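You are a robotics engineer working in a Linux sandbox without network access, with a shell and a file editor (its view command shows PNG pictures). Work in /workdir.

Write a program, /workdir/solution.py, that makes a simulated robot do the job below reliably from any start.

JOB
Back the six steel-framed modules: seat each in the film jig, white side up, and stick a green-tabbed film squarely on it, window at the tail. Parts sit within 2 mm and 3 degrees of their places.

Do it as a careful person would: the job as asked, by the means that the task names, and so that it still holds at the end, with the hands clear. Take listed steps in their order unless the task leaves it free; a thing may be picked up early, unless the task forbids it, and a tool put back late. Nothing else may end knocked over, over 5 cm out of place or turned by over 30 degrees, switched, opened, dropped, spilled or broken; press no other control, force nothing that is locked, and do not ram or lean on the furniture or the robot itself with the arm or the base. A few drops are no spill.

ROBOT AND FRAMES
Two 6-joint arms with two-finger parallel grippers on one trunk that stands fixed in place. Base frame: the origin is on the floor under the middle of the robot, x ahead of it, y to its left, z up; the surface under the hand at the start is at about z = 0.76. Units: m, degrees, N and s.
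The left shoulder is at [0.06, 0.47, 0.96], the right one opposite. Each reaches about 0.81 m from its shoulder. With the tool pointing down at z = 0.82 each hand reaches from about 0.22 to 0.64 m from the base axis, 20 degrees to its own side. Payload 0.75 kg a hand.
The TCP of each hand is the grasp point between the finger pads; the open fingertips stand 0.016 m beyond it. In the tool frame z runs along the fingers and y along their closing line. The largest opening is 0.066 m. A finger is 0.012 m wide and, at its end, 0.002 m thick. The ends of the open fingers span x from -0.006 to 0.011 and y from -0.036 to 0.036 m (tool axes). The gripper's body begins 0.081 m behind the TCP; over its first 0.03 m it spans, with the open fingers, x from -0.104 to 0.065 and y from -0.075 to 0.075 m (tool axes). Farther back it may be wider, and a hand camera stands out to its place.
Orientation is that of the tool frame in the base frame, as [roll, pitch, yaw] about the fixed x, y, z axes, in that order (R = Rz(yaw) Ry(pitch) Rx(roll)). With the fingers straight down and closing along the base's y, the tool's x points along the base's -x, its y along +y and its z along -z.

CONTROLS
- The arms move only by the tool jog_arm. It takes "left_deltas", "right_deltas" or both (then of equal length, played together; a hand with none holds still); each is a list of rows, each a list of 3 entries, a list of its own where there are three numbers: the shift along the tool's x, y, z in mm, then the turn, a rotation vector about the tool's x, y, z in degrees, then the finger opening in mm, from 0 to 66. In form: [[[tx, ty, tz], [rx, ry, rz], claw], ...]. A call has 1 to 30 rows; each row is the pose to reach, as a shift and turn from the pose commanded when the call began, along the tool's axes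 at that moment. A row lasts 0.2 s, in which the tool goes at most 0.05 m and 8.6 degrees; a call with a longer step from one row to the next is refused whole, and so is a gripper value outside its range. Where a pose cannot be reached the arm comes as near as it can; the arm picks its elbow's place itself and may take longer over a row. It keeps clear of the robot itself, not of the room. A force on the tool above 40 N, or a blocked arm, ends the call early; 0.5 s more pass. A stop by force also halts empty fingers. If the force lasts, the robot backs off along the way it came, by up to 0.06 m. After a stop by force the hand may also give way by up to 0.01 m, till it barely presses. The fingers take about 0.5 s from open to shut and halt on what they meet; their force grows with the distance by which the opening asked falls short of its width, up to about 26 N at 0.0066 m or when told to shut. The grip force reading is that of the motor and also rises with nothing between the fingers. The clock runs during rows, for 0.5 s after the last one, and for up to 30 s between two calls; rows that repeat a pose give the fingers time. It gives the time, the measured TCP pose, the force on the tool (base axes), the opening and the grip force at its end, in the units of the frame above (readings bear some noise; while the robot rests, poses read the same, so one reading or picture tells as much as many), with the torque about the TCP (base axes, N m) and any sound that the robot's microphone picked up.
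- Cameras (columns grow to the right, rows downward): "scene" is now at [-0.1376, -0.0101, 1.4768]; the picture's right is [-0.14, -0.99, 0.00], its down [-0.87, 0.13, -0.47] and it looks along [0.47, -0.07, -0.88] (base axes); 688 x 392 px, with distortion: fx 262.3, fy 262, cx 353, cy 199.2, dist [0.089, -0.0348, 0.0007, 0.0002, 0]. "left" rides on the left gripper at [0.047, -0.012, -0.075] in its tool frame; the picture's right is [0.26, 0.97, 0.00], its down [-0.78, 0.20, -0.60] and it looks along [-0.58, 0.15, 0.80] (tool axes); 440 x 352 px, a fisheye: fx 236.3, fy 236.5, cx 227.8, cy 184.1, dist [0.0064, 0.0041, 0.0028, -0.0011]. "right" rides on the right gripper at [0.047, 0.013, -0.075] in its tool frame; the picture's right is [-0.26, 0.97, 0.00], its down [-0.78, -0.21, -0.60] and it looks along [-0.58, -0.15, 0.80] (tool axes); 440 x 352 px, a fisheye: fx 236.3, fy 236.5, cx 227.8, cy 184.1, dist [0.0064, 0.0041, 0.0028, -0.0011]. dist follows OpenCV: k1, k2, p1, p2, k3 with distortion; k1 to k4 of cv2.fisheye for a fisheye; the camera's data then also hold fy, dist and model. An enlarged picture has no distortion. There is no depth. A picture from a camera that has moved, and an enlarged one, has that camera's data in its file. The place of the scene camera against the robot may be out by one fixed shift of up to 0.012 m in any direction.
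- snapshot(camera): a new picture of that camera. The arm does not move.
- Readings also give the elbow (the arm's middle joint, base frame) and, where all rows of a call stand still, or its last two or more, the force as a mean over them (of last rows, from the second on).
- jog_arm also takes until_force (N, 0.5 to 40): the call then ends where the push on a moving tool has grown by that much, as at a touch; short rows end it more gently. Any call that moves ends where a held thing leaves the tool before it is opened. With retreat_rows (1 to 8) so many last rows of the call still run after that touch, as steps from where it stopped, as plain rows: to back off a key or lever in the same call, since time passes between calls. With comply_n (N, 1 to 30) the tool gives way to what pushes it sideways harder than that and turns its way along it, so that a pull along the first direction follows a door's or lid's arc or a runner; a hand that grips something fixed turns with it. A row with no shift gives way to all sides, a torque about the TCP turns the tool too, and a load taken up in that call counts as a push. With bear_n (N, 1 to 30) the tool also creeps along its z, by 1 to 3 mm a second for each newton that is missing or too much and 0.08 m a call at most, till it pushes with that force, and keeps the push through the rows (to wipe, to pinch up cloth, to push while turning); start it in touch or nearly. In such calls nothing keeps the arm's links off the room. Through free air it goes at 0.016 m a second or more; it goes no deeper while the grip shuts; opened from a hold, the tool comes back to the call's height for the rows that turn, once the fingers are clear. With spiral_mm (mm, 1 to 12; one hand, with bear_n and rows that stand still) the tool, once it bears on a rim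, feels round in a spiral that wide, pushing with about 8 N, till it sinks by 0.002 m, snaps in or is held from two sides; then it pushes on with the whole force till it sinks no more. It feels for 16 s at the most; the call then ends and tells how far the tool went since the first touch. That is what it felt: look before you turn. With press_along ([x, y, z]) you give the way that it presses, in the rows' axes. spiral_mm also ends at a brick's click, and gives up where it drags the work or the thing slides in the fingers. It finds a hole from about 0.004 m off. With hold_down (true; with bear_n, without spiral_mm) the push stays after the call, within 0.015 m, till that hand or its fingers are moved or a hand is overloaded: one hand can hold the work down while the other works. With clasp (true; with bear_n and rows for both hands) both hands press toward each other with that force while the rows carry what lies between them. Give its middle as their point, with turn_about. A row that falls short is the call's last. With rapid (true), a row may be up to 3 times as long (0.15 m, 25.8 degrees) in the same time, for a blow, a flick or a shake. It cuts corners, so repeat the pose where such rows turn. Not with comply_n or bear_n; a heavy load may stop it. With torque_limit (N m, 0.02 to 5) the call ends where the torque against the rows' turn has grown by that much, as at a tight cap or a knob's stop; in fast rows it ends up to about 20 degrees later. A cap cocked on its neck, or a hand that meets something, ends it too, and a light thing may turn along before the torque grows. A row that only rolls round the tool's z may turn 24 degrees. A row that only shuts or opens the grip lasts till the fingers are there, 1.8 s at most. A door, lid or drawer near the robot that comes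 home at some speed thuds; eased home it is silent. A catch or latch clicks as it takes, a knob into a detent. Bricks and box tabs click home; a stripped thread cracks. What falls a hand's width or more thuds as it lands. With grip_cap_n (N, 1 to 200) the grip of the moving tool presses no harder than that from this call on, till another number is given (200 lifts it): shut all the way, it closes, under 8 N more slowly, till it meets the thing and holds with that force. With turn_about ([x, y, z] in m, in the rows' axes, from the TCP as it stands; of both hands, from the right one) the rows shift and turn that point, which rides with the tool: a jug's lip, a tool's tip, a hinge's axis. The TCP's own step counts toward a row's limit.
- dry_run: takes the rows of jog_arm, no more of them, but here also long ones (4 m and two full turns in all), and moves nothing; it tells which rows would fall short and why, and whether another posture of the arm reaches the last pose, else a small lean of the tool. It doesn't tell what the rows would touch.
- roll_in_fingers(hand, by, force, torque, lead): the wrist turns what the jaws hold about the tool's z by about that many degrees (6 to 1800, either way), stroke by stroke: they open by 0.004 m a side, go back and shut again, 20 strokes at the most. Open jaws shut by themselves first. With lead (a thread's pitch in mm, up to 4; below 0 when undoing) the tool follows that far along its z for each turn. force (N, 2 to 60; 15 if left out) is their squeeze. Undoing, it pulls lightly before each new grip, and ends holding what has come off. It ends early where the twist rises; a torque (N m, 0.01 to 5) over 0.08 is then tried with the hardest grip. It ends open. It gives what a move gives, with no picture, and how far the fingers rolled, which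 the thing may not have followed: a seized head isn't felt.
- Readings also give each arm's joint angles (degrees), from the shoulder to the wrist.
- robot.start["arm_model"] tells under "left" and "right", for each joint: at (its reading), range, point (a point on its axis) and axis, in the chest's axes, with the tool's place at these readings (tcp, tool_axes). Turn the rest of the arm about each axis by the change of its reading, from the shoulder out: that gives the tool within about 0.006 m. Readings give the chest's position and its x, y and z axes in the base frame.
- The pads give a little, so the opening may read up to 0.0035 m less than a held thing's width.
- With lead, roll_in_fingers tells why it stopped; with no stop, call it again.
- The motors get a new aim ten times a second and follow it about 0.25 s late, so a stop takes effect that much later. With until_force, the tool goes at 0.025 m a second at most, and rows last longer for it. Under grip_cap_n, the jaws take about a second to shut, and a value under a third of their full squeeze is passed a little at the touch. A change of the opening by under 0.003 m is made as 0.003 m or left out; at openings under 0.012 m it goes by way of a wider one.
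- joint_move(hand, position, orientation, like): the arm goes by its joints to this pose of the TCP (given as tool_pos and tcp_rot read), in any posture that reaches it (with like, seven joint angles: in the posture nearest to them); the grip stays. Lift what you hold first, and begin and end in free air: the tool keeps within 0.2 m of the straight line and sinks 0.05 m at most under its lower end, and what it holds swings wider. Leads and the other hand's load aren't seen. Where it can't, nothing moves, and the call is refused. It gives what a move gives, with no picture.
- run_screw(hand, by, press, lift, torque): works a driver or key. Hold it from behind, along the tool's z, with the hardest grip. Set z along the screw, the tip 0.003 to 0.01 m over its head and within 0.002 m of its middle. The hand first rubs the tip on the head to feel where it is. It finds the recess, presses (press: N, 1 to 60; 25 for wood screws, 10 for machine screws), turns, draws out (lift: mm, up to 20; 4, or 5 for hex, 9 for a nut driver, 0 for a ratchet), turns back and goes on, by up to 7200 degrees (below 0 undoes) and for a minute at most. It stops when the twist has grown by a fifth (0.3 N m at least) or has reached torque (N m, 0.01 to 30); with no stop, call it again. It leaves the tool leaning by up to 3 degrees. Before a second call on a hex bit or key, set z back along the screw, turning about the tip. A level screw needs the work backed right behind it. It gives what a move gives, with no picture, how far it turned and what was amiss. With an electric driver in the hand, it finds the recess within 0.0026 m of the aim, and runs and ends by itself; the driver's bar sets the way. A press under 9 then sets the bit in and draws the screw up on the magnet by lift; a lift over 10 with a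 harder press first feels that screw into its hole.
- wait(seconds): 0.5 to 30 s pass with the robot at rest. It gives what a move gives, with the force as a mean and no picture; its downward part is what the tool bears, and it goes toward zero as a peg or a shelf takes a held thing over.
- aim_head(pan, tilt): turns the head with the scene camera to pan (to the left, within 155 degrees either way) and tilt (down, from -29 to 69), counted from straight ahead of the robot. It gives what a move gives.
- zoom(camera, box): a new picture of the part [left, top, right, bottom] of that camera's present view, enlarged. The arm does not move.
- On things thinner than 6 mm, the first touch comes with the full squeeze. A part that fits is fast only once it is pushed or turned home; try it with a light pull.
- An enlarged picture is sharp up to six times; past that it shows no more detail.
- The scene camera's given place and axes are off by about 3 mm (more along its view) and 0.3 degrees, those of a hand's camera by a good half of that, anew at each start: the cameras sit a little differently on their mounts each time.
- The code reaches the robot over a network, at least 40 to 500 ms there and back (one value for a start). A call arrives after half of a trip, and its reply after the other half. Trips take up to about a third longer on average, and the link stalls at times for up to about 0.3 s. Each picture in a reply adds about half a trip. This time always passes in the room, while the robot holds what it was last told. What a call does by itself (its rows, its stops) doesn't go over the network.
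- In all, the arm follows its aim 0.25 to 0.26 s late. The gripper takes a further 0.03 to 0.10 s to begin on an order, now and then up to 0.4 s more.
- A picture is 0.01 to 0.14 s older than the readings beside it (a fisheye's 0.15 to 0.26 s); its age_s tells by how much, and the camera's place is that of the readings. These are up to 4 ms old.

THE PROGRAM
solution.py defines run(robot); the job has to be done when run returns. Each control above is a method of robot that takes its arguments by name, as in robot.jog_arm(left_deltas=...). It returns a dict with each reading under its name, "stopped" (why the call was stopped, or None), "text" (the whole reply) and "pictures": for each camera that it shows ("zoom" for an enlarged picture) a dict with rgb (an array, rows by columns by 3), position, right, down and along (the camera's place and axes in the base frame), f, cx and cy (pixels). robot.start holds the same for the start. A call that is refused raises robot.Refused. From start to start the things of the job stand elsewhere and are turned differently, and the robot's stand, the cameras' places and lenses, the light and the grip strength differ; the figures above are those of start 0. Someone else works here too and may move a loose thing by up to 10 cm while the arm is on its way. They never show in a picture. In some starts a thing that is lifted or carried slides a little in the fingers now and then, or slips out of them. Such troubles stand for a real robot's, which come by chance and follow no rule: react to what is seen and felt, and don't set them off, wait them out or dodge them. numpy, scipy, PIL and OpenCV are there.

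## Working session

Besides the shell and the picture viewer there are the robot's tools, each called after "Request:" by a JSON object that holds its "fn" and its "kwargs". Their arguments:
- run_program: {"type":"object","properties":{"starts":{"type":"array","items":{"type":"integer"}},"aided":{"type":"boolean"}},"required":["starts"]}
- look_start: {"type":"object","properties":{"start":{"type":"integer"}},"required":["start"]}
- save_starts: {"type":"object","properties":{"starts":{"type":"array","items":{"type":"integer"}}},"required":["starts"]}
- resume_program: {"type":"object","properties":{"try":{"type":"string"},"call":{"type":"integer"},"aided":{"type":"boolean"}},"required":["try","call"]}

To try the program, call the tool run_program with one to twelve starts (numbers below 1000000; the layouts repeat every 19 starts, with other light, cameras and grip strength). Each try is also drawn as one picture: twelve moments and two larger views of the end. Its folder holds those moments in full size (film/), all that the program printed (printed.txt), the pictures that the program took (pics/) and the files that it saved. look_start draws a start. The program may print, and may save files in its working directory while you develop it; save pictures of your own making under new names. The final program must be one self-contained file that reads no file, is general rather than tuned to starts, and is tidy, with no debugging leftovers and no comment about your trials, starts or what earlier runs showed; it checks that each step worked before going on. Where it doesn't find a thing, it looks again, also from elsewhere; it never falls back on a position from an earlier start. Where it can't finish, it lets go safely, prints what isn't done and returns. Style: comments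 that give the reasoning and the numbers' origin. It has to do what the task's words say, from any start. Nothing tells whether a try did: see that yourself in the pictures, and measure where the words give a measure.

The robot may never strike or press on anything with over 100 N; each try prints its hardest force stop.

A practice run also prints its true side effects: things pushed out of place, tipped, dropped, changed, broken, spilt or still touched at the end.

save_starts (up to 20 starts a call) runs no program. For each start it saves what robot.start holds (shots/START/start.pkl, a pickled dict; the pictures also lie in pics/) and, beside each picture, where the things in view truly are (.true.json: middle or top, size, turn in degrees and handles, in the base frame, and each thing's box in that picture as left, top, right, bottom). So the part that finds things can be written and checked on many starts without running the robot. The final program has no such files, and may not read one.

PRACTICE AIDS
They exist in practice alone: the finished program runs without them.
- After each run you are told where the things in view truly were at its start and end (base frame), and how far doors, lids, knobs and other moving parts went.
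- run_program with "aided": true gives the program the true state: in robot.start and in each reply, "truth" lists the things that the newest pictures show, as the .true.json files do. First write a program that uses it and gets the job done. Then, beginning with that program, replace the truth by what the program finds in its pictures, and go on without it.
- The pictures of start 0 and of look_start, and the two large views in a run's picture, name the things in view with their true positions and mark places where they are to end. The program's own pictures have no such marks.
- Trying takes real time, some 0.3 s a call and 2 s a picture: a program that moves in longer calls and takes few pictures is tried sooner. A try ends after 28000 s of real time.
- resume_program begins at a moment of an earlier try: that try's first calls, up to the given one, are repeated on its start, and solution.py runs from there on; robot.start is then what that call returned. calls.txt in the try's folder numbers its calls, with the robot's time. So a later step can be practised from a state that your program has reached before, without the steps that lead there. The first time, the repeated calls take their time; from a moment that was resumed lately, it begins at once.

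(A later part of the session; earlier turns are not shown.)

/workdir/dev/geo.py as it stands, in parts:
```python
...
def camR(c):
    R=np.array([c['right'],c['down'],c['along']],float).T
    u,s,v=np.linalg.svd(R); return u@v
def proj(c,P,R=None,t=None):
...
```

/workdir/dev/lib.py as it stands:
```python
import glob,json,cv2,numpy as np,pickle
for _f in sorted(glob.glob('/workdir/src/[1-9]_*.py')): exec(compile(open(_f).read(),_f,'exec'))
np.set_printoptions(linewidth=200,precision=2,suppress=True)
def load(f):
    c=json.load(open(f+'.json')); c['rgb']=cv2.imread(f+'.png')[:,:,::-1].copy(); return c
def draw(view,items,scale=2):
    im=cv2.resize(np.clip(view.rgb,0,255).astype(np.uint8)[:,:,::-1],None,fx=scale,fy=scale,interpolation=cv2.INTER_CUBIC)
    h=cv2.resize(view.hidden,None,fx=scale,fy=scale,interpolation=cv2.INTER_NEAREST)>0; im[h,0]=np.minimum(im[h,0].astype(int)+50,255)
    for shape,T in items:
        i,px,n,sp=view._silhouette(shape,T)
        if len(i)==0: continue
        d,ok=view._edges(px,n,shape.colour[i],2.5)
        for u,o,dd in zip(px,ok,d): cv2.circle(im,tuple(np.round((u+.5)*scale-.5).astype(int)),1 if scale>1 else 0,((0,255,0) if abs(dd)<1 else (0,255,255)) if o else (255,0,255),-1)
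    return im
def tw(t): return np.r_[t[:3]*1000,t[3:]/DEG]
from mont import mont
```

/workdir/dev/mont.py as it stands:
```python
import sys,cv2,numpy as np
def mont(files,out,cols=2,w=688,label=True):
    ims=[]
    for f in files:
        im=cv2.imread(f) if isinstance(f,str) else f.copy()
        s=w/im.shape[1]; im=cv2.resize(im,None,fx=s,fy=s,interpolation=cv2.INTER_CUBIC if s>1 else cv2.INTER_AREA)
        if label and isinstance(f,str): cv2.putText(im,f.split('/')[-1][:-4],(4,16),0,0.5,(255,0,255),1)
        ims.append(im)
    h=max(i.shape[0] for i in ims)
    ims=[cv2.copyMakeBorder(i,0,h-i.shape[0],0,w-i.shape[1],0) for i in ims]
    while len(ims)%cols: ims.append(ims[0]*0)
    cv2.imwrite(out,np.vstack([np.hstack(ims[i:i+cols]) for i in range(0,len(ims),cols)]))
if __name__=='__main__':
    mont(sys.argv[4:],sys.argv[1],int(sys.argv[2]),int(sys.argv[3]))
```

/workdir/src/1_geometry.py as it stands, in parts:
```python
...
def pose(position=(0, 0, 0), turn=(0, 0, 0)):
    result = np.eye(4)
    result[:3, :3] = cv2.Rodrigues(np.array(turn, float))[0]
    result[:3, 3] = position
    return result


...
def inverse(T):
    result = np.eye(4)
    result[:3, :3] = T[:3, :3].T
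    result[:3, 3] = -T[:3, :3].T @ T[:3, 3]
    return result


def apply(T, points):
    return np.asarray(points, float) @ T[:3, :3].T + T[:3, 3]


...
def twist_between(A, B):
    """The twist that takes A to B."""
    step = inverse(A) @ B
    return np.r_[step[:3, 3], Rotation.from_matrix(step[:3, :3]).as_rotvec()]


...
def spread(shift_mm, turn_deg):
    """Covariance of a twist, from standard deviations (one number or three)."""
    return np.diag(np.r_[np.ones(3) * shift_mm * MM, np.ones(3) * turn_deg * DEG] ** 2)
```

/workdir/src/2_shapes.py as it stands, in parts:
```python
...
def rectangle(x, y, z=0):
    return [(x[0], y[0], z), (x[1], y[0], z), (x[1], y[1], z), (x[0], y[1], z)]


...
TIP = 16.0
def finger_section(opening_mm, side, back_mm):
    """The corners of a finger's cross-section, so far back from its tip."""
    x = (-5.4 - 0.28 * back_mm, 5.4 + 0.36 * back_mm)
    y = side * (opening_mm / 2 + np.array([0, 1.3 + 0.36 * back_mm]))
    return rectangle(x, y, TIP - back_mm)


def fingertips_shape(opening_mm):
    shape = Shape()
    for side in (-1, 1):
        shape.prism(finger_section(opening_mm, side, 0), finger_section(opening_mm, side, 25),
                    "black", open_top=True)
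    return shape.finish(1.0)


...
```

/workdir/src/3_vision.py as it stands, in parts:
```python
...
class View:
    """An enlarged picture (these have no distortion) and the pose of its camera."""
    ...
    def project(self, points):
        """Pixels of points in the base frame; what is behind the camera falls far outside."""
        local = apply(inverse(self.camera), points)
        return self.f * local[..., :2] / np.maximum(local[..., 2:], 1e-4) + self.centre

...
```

```bash
cd /workdir; ls runs/003_start0/pics | grep png | tr '\n' ' '; echo; ls runs/004_start0/pics | grep png | tr '\n' ' '; python3 dev/t1.py
```

```text
000_left.png 000_right.png 000_scene.png 004_scene.png 005_zoom.png 006_zoom.png 007_zoom.png 008_zoom.png 009_zoom.png 011_zoom.png 014_zoom.png 019_zoom.png 021_zoom.png 024_zoom.png 026_zoom.png 
000_left.png 000_right.png 000_scene.png 005_zoom.png 007_zoom.png 011_left.png 012_zoom.png 015_zoom.png 020_zoom.png 022_zoom.png 025_zoom.png 027_zoom.png 030_zoom.png 032_zoom.png 035_zoom.png 037_zoom.png 038_right.png 042_zoom.png 045_zoom.png 047_zoom.png 050_zoom.png 052_zoom.png 054_zoom.png 057_zoom.png 059_zoom.png 061_zoom.png 004_start0/pics/020_zoom 0.39 [ 0.95 -9.76  1.31  0.39  2.84 -2.81] 0.78 2728 [0.04 0.03 0.13 0.1  0.06 0.02] 0.14
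004_start0/pics/022_zoom 0.26 [  7.27 -18.06  -2.1   -0.15   1.71  -3.77] 0.67 2681 [0.05 0.03 0.09 0.07 0.05 0.03] 0.14
004_start0/pics/025_zoom 0.46 [  3.43 -10.94   0.37  -0.02   2.89  -2.89] 0.67 2651 [0.04 0.04 0.09 0.07 0.08 0.03] 0.14
004_start0/pics/027_zoom 0.48 [ 5.61 -7.83  2.41  1.    3.24 -2.63] 0.55 2966 [0.03 0.04 0.06 0.04 0.06 0.02] 0.16
004_start0/pics/030_zoom 0.25 [ 4.06 -9.11  0.27 -0.2   2.73 -2.86] 0.67 2069 [0.04 0.04 0.12 0.09 0.1  0.03] 0.13
004_start0/pics/032_zoom 0.5 [ 3.27 -9.62  1.61  0.1   2.93 -2.84] 0.65 2790 [0.04 0.03 0.09 0.07 0.08 0.03] 0.14
004_start0/pics/035_zoom 0.4 [ 0.98 -9.35  2.02  0.45  2.88 -2.8 ] 0.81 2870 [0.04 0.03 0.12 0.1  0.06 0.02] 0.13
004_start0/pics/037_zoom 0.22 [ 1.98 -8.56  0.64  0.02  2.57 -2.91] 0.76 1870 [0.06 0.04 0.19 0.1  0.14 0.03] 0.12
003_start0/pics/024_zoom 0.62 [-2.98 -8.69  1.61  0.26  3.01 -2.41] 0.75 3465 [0.03 0.03 0.08 0.08 0.06 0.02] 0.15
003_start0/pics/006_zoom 0.98 [ 4.18 -5.23  1.13 -0.26 -0.22  0.06] 0.83 3907 [0.22 0.04 0.28 0.07 0.08 0.03] 0.19
0.94550693 [ 1.85  0.9   0.34  1.6  -1.9  -2.64] 0.9451652777880656 1163.2473975508356
0.97097737 [-3.13 -6.01  0.35  1.    2.7  -3.28] 0.9166505120533165 932.0281991250706
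65.8 [ 4.59 -1.88 -5.04 -0.04 -0.01  0.03] 0.29084681124615486 112.32123671948928 [ 48.    12.39 -75.63]
54.7 [ 4.8  -1.75 -5.91 -0.04 -0.01  0.02] 0.2423781829033716 90.65912944065778 [ 47.92  12.31 -75.83]
29.8 [  6.4   -0.67 -10.9   -0.02   0.01   0.01] 0.1854473205597517 69.70853782411251 [ 47.76  12.11 -75.64]
11.8 [ 1.72 -3.27  0.08 -0.02  0.    0.01] 0.1674092410295651 34.8573831759511 [ 47.79  12.11 -75.56]
```

View /workdir/v/a.png

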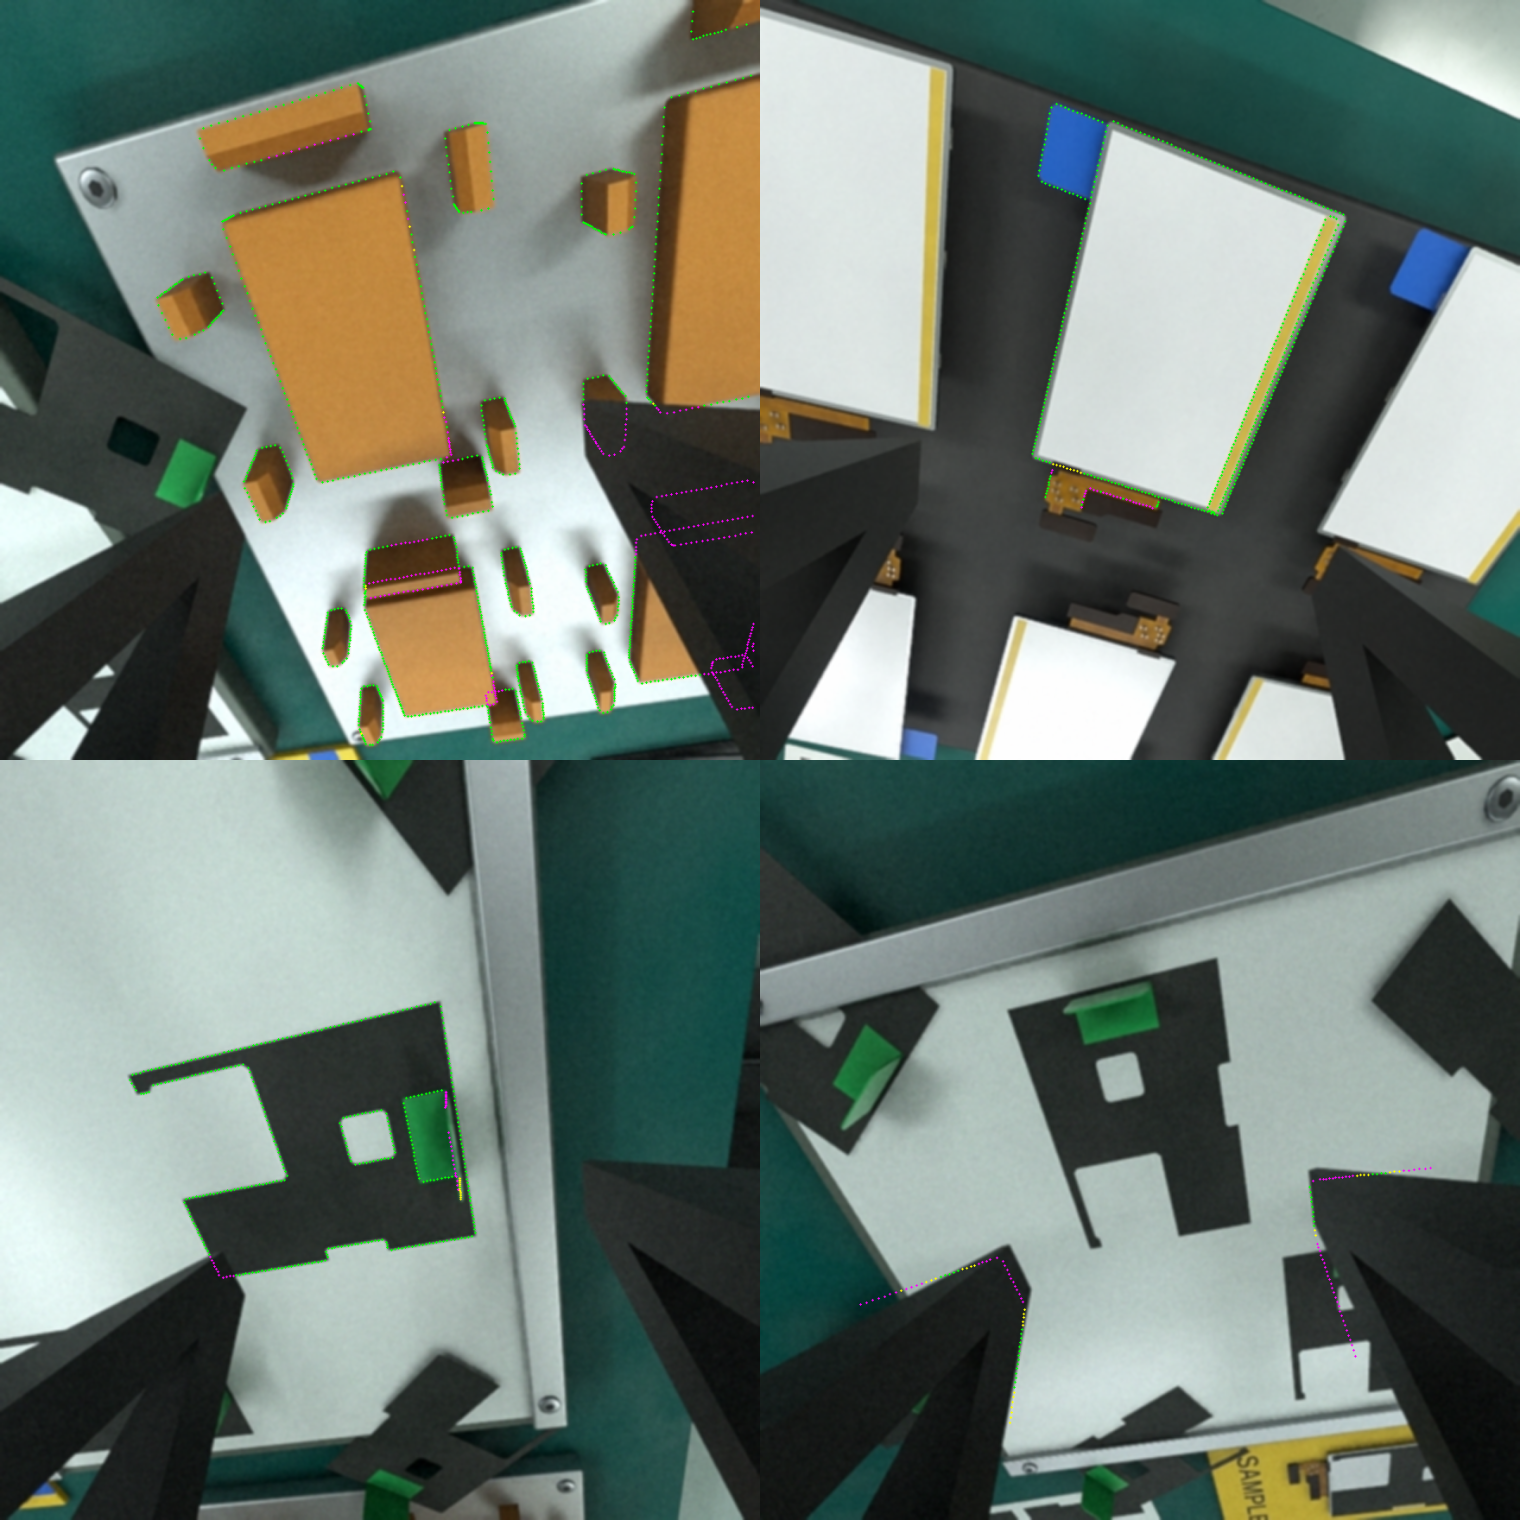

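```bash
cd /workdir; cat > /tmp/f.py <<'E'
import sys; sys.path.insert(0,'dev')
from lib import *
L=pickle.load(open('runs/006_start0/log.pkl','rb'))
ims=[]
for k in (3,4,5,6):
    p=L[k][1]['pictures']['zoom']; im=p['rgb'][:,:,::-1].astype(float)
    im=(255*(im/255)**0.55).astype(np.uint8); ims.append(im); print(L[k][0],p['f'],p['cx'],p['cy'],p['position'],p['right'],p['along'])
mont(ims,'v/a.png',2,880)
E
python3 /tmp/f.py; cat dev/calib_part.py | head -60
```

```text
right 315.3 237.6 331.6 [ 0.32 -0.31  0.94] [0.25 0.97 0.01] [ 0.58 -0.14 -0.8 ]
right 315.3 237.6 331.6 [ 0.32 -0.31  0.94] [0.26 0.97 0.01] [ 0.58 -0.14 -0.8 ]
right 315.3 237.6 331.6 [ 0.32 -0.31  0.94] [0.26 0.97 0.01] [ 0.58 -0.14 -0.8 ]
right 315.3 237.6 331.6 [ 0.32 -0.31  0.94] [0.26 0.97 0.01] [ 0.58 -0.14 -0.8 ]
import sys,pickle; sys.path.insert(0,'dev')
from geo import *
from calib_jig import search,upd,Rot,least_squares,gaussian_filter
def film(p):
    g=type('o',(),p); L,W=g.L,g.W
    seg=[]
    def poly(pts,z=0,closed=True,skip=()):
        for i in range(len(pts)-(0 if closed else 1)):
            if i not in skip: seg.append([(*pts[i],z),(*pts[(i+1)%len(pts)],z)])
    poly([(-L,W),(g.n0,W),(g.n0,g.ny),(g.n1,g.ny),(g.n1,W),(L,W),(L,g.w0),(g.wx,g.w0),(g.wx,g.w1),(g.hx,g.w1),(g.hx,g.hy),(g.L2,g.hy),(g.L2,-W),(-L,-W)])
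    poly([(g.s0,g.s2),(g.s1,g.s2),(g.s1,g.s3),(g.s0,g.s3)])
    poly([(g.t0,g.ty0),(g.t1,g.ty0),(g.t1,g.ty1),(g.t0,g.ty1)],closed=False)
    x=g.tx; x2=g.tx2
    seg+=[[(x,g.ty0,0),(x2,g.ty0,g.th-2)],[(x2,g.ty0+2,g.th),(x2,g.ty1-2,g.th)],[(x,g.ty1,0),(x2,g.ty1,g.th-2)]]
    return np.array(seg,float)/1000
pf=dict(L=36.5,W=27,n0=-12.7,n1=4,ny=23.8,w0=3.1,w1=-23.9,wx=7.5,hx=31.5,hy=-22.8,L2=35.7,s0=-20.4,s1=-9.4,s2=2.6,s3=-8.4,t0=-35,t1=-24.7,ty0=-10,ty1=10,tx=-35,tx2=-35,th=18.5)
def module(p):
    g=type('o',(),p); L,W=g.L,g.W
    seg=[]
    def poly(pts,z=0,closed=True,skip=()):
        for i in range(len(pts)-(0 if closed else 1)):
            if i not in skip: seg.append([(*pts[i],z),(*pts[(i+1)%len(pts)],z)])
    poly([(-L,W),(L,W),(L,-W),(-L,-W)])
    poly([(-g.sl,g.s0),(g.sl,g.s0),(g.sl,g.s1),(-g.sl,g.s1)],skip=(1,3))
    poly([(g.b0,-W-2),(g.b0,g.by),(g.b1,g.by),(g.b1,-W-2)],z=g.bz,closed=False)
    poly([(g.f0,g.fy0),(g.f0,g.fy1),(g.f1,g.fy1)],z=g.fz,closed=False)
    poly([(g.f1,g.fy2),(L+2,g.fy2)],z=g.fz,closed=False)
    return np.array(seg,float)/1000
pm=dict(L=37,W=27.4,sl=36,s0=25.8,s1=22.8,b0=-36.5,b1=-22.6,by=-40,bz=-2.8,f0=41.5,fy0=9,fy1=-11,f1=48.5,fy2=-21,fz=-1.5)
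def prep(f):
    c=load('runs/'+f); c['G']=[gaussian_filter(c['rgb'][...,k]/255.,0.7) for k in range(3)]; c['D']=np.zeros(c['rgb'].shape[:2]); return c
def run(model,p,views,fixed,out):
    names=[k for k in p if k not in fixed]
    for it,(rng,free) in enumerate([(8,0),(5,0),(4,0),(4,1),(3,1),(2,1),(2,1)]):
        obs=[]
        for c,R,t in views:
            S=model(p); o=[]
            for k,(a,b) in enumerate(S):
                n=int(np.linalg.norm(b-a)/0.0007); m=min(0.3,0.0012/np.linalg.norm(b-a))
                o+=[(k,w) for w in np.linspace(m,1-m,n)]
            o=np.array(o); A,B=S[o[:,0].astype(int),0],S[o[:,0].astype(int),1]; P=A+(B-A)*o[:,1:]
            uv=proj(c,P,R,t); tg=proj(c,P+(B-A)*1e-3,R,t)-uv; tg/=np.linalg.norm(tg,axis=1)[:,None]; n=np.stack([tg[:,1],-tg[:,0]],1)
            d,ok=search(c,uv,n,rng,'G'); obs.append((o[ok],(uv+n*d[:,None])[ok],n[ok]))
        def res(x):
            S=model({**p,**dict(zip(names,x[:len(names)]*100))} if free else p); r=[]
            for k,((c,R,t),(o,q,n)) in enumerate(zip(views,obs)):
                A,B=S[o[:,0].astype(int),0],S[o[:,0].astype(int),1]
                r.append(((proj(c,A+(B-A)*o[:,1:],*upd(R,t,x[len(names)+6*k:][:6]))-q)*n).sum(1))
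            return np.concatenate(r)
        s=least_squares(res,np.r_[[p[k]/100 for k in names],np.zeros(6*len(views))],loss='cauchy',f_scale=0.5,max_nfev=25)
        if free: p={**p,**dict(zip(names,s.x[:len(names)]*100))}
        for k,v in enumerate(views): v[1],v[2]=upd(v[1],v[2],s.x[len(names)+6*k:][:6])
    print(np.median(abs(s.fun)),{k:round(float(v),2) for k,v in p.items()})
    ims=[]
    for c,R,t in views:
        im=cv2.resize(c['rgb'][:,:,::-1],None,fx=3,fy=3,interpolation=cv2.INTER_CUBIC); U=proj(c,model(p),R,t)*3+1
        for a,b in U:
            for w in np.linspace(0,1,12): cv2.circle(im,tuple(np.round(a+(b-a)*w).astype(int)),1,(255,0,255),-1)
        lo=np.maximum(U.min((0,1)).astype(int)-30,0); hi=U.max((0,1)).astype(int)+30; ims.append(im[lo[1]:hi[1],lo[0]:hi[0]])
    from mont import mont; mont(ims,out,len(ims),450)
```

View /workdir/v/a.png

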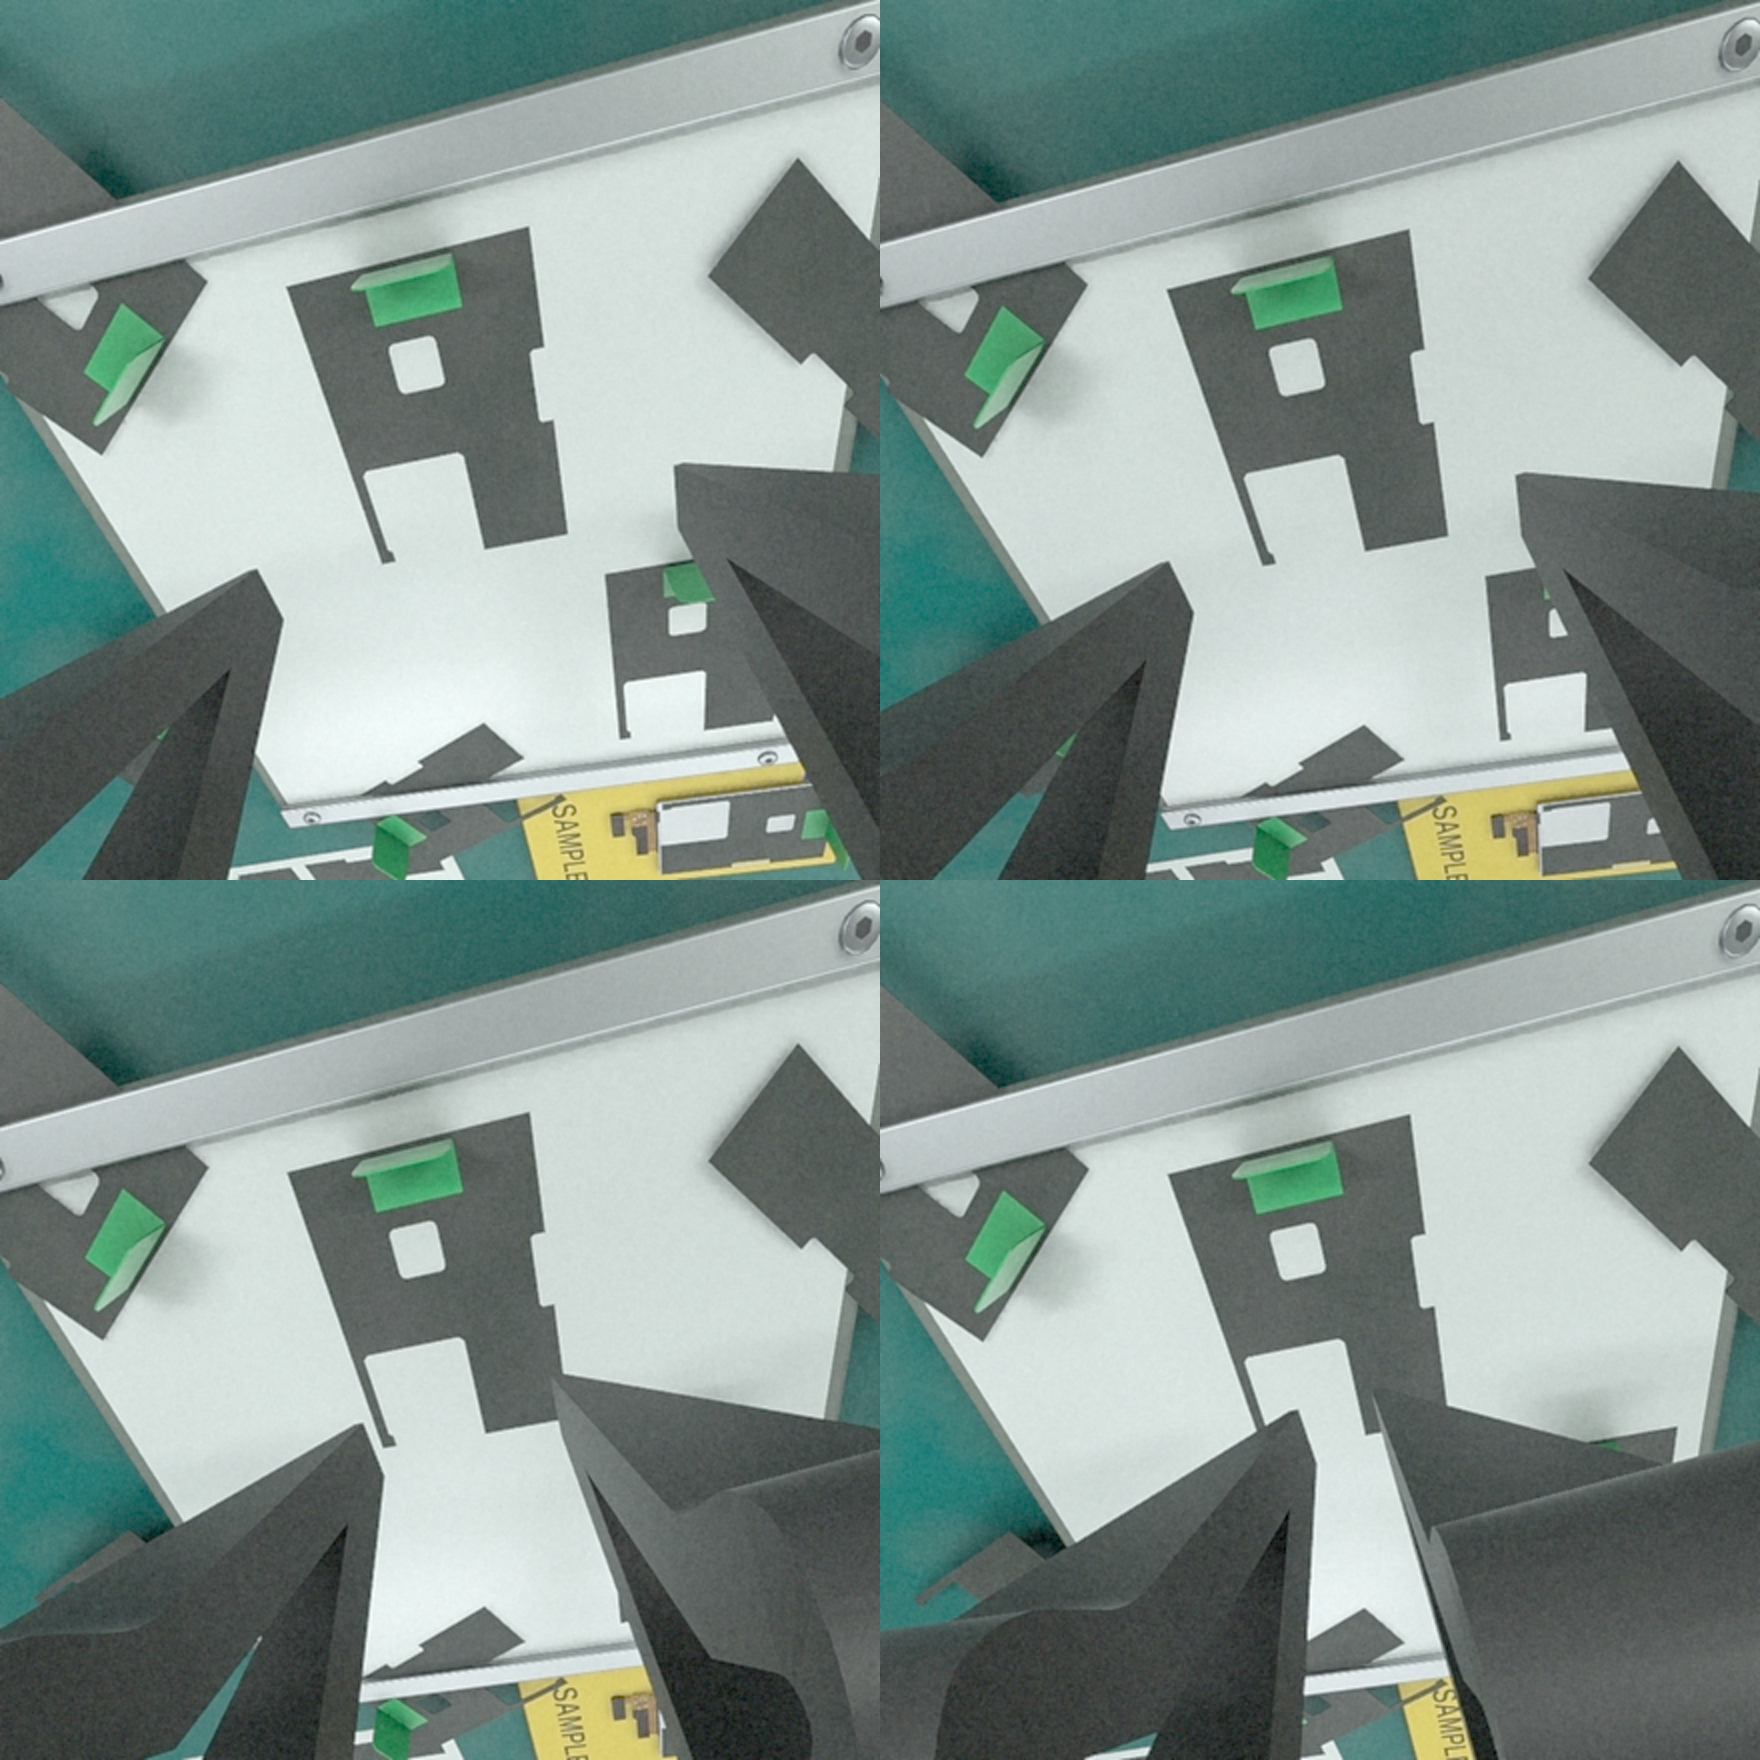

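```bash
cd /workdir; cat > /tmp/f.py <<'E'
import sys; sys.path.insert(0,'dev')
from lib import *
from scipy.optimize import least_squares
L=pickle.load(open('runs/006_start0/log.pkl','rb'))
V={}
for k,w,p,e in [(3,65.8,[0.3717,-0.3183,0.8627],[179.4,0.3,-180]),(4,54.7,[0.3713,-0.3183,0.8623],[179.4,0.3,179.9]),(5,29.8,[0.3707,-0.3183,0.862],[179.4,0.2,179.9]),(6,11.8,[0.3704,-0.3183,0.8618],[179.4,0.1,179.9])]:
    v=View(L[k][1]['pictures']['zoom']); T=pose(p,Rotation.from_euler('xyz',e,degrees=True).as_rotvec()); V[k]=(v,T,w)
off={3:(0,0),4:(880,0),5:(0,880),6:(880,880)}
# (pic, side, kind, px)
pts=[(3,-1,'pi',(257,569)),(3,-1,'mi',(283,619)),(3,1,'pi',(675,464)),(3,1,'po',(688,463)),(3,1,'mi',(678,524)),
(4,-1,'pi',(1169,562)),(4,-1,'mi',(1193,611)),(4,1,'pi',(1517,473)),(4,1,'mi',(1522,535)),(5,-1,'pi',(362,1424)),(5,-1,'mi',(384,1476)),(5,1,'pi',(553,1374)),(6,-1,'pi',(1297,1410)),(6,-1,'mi',(1316,1463)),(6,1,'pi',(1374,1388))]
lines=[(3,-1,'mi',(257,755)),(3,-1,'mi',(228,878)),(3,-1,'po',(160,615)),(3,-1,'po',(1,690)),(3,1,'po',(835,472)),(3,1,'mi',(780,722)),(3,1,'mi',(862,878)),(4,1,'po',(1758,491)),(5,1,'po',(878,1423)),(5,-1,'po',(177,1519)),(5,-1,'mi',(362,1700)),(6,1,'po',(1660,1463)),(6,-1,'po',(1072,1540)),(6,-1,'mi',(1309,1670)),(4,-1,'mi',(1150,878))]
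def P(x,k,side,kind,back):
    v,T,w=V[k]; xx=(x[0]+x[1]*back) if kind[0]=='p' else (x[2]-x[3]*back)
    yy=side*(w/2+x[8]+(x[4]+x[5]*back if kind[1]=='o' else 0))+x[6]
    return v.project(apply(T,np.array([xx,yy,x[7]-back])*MM))
def res(x):
    r=[]
    for k,s,kind,u in pts: r+=list(P(x,k,s,kind,0)-((np.array(u)-off[k]+.5)/2-.5))
    for k,s,kind,u in lines:
        a,b=P(x,k,s,kind,0),P(x,k,s,kind,20); d=(b-a)/np.linalg.norm(b-a); q=(np.array(u)-off[k]+.5)/2-.5-a; r.append(d[0]*q[1]-d[1]*q[0])
    return np.array(r)
s=least_squares(res,[5.4,.36,-5.4,.28,1.3,.36,0,16,0]); print(s.x, res(s.x))
E
python3 /tmp/f.py
```

```text
[ 9.48  0.25 -0.47  0.17  1.32  0.33 -0.74 16.09  0.77] [ 0.98  0.07  1.08 -0.05  1.55  0.57 -0.38 -0.06  2.26  1.1   0.74 -0.62  1.05  0.19  1.45  0.68  2.22 -0.34  0.59 -1.1   0.21 -0.78  2.6  -0.35 -0.16 -0.87 -0.4  -0.32  2.85 -0.16 -2.6  -3.23  0.34
  1.58  1.79 -2.3  -6.09  1.68  0.29  1.18  1.38 -0.58 -0.12  3.08 -4.12]
```

```bash
cd /workdir; sed -i 's/yy=side\*(w\/2+x\[8\]+/yy=side*(w\/2+x[8]+x[9]*back+/; s/np.array(\[xx,yy,x\[7\]-back\])\*MM))/apply(pose(turn=(x[10],0,x[11])),np.array([xx,yy,x[7]-back])*MM)))/; s/\[5.4,.36,-5.4,.28,1.3,.36,0,16,0\]/[5.4,.36,-5.4,.28,1.3,.36,0,16,0,0,0,0]/' /tmp/f.py; sed -i 's/print(s.x, res(s.x))/np.set_printoptions(precision=3); print(s.x, res(s.x).round(1))/' /tmp/f.py; python3 /tmp/f.py
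```

```text
[10.003  0.239  0.219  0.354  1.808  0.259 -0.901 14.87   0.244  0.088  0.005  0.004] [-0.2  0.1 -0.2 -0.  -0.1  1.2 -0.3  0.1  0.5  1.5 -0.2 -0.6  0.1  0.1 -0.4  1.3  0.3  0.1  0.3 -1.2 -0.2 -0.9  0.4  0.3  0.  -1.  -0.4 -0.5  0.3  0.5 -0.9  1.2 -0.3  1.1  1.3  0.1 -0.3  1.1 -0.
  0.9  0.4 -0.3 -0.2 -0.5 -1.1]
```

```bash
cd /workdir; python3 - <<'E'
s=open('src/2_shapes.py').read()
a=s.index('    x = (-5.4 - 0.28'); b=s.index('    return rectangle(x, y, TIP - back_mm)')
s=s[:a]+'''    x = (-2.5 - 0.35 * back_mm, 7.3 + 0.24 * back_mm)
    y = side * (opening_mm / 2 + np.array([0.24 + 0.09 * back_mm, 2.0 + 0.35 * back_mm]))
'''+s[b:]
open('src/2_shapes.py','w').write(s)
E
cat >> dev/lib.py <<'E'
def undist(c,box=(100,10,340,250),size=440):
    from geo import proj,camR
    f=315.3; cx,cy=237.6,331.6; R=camR(c)
    u,v=np.meshgrid(np.arange(size),np.arange(size)); P=np.stack([(u-cx)/f,(v-cy)/f,np.ones(u.shape)],-1)@R.T+np.array(c['position'])
    uv=proj(c,P).astype(np.float32); d=dict(c); d.update(rgb=cv2.remap(c['rgb'],uv[...,0],uv[...,1],cv2.INTER_CUBIC),f=f,cx=cx,cy=cy); return d
E
cat > /tmp/g.py <<'E'
import sys; sys.path.insert(0,'dev')
from lib import *
ims=[]
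for h in('left','right'):
  out=[]
  for k in range(19):
    s=pickle.load(open(f'shots/{k}/start.pkl','rb')); c=load(f'shots/{k}/pics/000_{h}'); v=View(undist(c))
    T=pose(s[h+'_tool_pos'],Rotation.from_euler('xyz',s[h+'_tcp_rot'],degrees=True).as_rotvec()); S=fingertips_shape(s[h+'_gripper_width']*1000)
    F=v.fit(S,T,T,spread(4,0.2),16); t=tw(twist_between(T,F.pose)); print(h,k,t,round(F.share,2),(inverse(T)@v.camera)[:3,3]*1000, (inverse(F.pose)@v.camera)[:3,3]*1000)
    if F.share>0.6: out.append(t)
    if k<4: ims.append(draw(v,[(S,F.pose)]))
  print(len(out),np.mean(out,0),np.std(out,0))
mont(ims,'v/a.png',4,440)
E
python3 /tmp/g.py
```

```text
left 0 [ 2.3  -0.6  -0.53 -0.06  0.09  0.12] 0.7 [ 47.36 -11.97 -74.86] [ 45.15 -11.38 -74.27]
left 1 [ 3.25 -3.58 -3.32 -0.06  0.05  0.13] 0.62 [ 47.18 -13.1  -74.78] [ 43.97  -9.55 -71.44]
left 2 [ 1.26 -0.52  2.88 -0.06  0.09  0.08] 0.72 [ 47.73 -12.1  -74.52] [ 46.57 -11.57 -77.34]
left 3 [-0.24  0.01  2.97 -0.09  0.06  0.16] 0.83 [ 46.99 -12.93 -74.75] [ 47.27 -12.95 -77.69]
left 4 [ 2.18 -1.58 -0.12  0.03  0.11 -0.06] 0.63 [ 46.77 -12.58 -74.77] [ 44.73 -11.   -74.56]
left 5 [ 0.69  0.56  2.42 -0.05  0.08  0.08] 0.76 [ 47.14 -11.95 -74.86] [ 46.54 -12.51 -77.23]
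left 6 [ 0.93 -2.25  1.38 -0.02  0.12  0.08] 0.84 [ 47.56 -13.07 -74.57] [ 46.77 -10.85 -75.86]
left 7 [ 0.46 -1.34  1.92 -0.07  0.08  0.16] 0.67 [ 46.78 -12.12 -74.75] [ 46.4  -10.81 -76.62]
left 8 [-0.13  0.78  0.5   0.02  0.11 -0.01] 0.87 [ 46.87 -12.41 -74.64] [ 47.14 -13.21 -75.05]
left 9 [ 2.16 -1.35  2.07 -0.08  0.08  0.12] 0.8 [ 46.84 -12.65 -74.67] [ 44.76 -11.28 -76.69]
left 10 [ 1.65 -0.17  0.58 -0.1   0.07  0.17] 0.64 [ 46.7  -12.94 -74.56] [ 45.11 -12.77 -75.1 ]
left 11 [ 0.23 -1.9   2.37 -0.07  0.09  0.18] 0.83 [ 47.08 -13.21 -74.78] [ 46.95 -11.37 -77.09]
left 12 [-1.69 -3.27  3.95  0.01  0.08  0.03] 0.85 [ 46.25 -12.64 -74.3 ] [ 48.04  -9.41 -78.19]
left 13 [ 1.38  1.5   0.97 -0.06  0.09  0.15] 0.77 [ 46.95 -12.74 -74.6 ] [ 45.64 -14.27 -75.51]
left 14 [-0.02 -0.67 -0.06  0.05  0.05  0.01] 0.71 [ 46.74 -11.75 -74.36] [ 46.82 -11.16 -74.25]
left 15 [ 2.33 -0.19 -1.18 -0.15  0.06  0.24] 0.76 [ 46.99 -11.83 -74.64] [ 44.69 -11.64 -73.44]
left 16 [ 1.82 -0.79  2.77 -0.05  0.09  0.06] 0.79 [ 47.9  -13.02 -74.77] [ 46.18 -12.21 -77.48]
left 17 [ 0.02  2.3   1.49 -0.05  0.11  0.17] 0.73 [ 47.13 -11.87 -74.94] [ 47.22 -14.23 -76.36]
left 18 [ 2.15  1.11  0.84 -0.04  0.11  0.13] 0.83 [ 46.73 -12.03 -74.8 ] [ 44.7  -13.18 -75.57]
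19 [ 1.09 -0.63  1.15 -0.05  0.08  0.11] [1.19 1.49 1.68 0.05 0.02 0.07]
right 0 [ 2.5  -1.48 -1.04  0.04  0.1  -0.07] 0.89 [ 47.75  12.24 -75.66] [ 45.37  13.72 -74.55]
right 1 [-0.56  0.63  0.54  0.01  0.04 -0.04] 0.6 [ 45.98  12.33 -75.7 ] [ 46.59  11.72 -76.21]
right 2 [ 2.89  0.7   1.44  0.11  0.07 -0.26] 0.69 [ 47.93  11.89 -75.61] [ 45.08  11.25 -77.01]
right 3 [ 2.2   1.58 -1.44 -0.    0.11 -0.04] 0.62 [ 46.59  12.76 -75.41] [ 44.52  11.21 -73.88]
right 4 [ 1.98  2.06 -1.16  0.1   0.11 -0.12] 0.73 [ 47.31  13.59 -75.41] [ 45.45  11.51 -74.18]
right 5 [ 0.03 -1.07  3.    0.05  0.1  -0.1 ] 0.75 [ 47.61  12.97 -75.53] [ 47.7   14.06 -78.46]
right 6 [ 0.06 -0.7   1.76  0.06  0.06 -0.11] 0.81 [ 46.25  12.24 -75.57] [ 46.24  12.94 -77.3 ]
right 7 [ 4.85 -0.49 -1.73 -0.02  0.07  0.09] 0.7 [ 47.69  12.79 -75.67] [ 42.95  13.24 -73.88]
right 8 [ 2.25 -1.64 -1.34 -0.03  0.08  0.03] 0.82 [ 47.82  13.22 -75.77] [ 45.69  14.87 -74.36]
right 9 [-0.05  0.56 -0.03  0.12  0.06 -0.24] 0.77 [ 47.02  13.22 -75.48] [ 47.09  12.7  -75.43]
right 10 [ 3.72  1.59  0.76  0.03  0.13 -0.01] 0.93 [ 47.34  13.49 -74.85] [ 43.79  11.88 -75.51]
right 11 [-0.04 -0.14 -0.11  0.14  0.08 -0.17] 0.88 [ 46.54  12.91 -75.5 ] [ 46.65  13.   -75.37]
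right 12 [ 2.31  2.   -1.68  0.05  0.14 -0.06] 0.94 [ 46.85  13.24 -75.32] [ 44.7   11.23 -73.54]
right 13 [ 3.26  0.8  -2.99 -0.01  0.08 -0.07] 0.72 [ 46.39  13.15 -75.71] [ 43.21  12.41 -72.66]
right 14 [ 4.42  0.78 -5.94  0.09  0.1  -0.17] 0.72 [ 48.28  12.94 -75.63] [ 43.95  12.19 -69.63]
right 15 [ 4.38  0.97 -2.05  0.14  0.09 -0.21] 0.77 [ 48.01  12.51 -75.67] [ 43.7   11.52 -73.58]
right 16 [ 0.2  -0.15 -1.48  0.07  0.05 -0.08] 0.7 [ 46.52  11.87 -75.73] [ 46.37  11.99 -74.22]
right 17 [ 0.56 -2.51 -1.57  0.13  0.09 -0.2 ] 0.78 [ 47.71  12.21 -75.56] [ 47.21  14.72 -73.95]
right 18 [ 2.78  0.93  0.61  0.07  0.07 -0.17] 0.7 [ 47.68  12.72 -75.25] [ 44.95  11.82 -75.82]
18 [ 2.13  0.21 -0.83  0.06  0.09 -0.11] [1.62 1.28 1.94 0.05 0.02 0.09]
```

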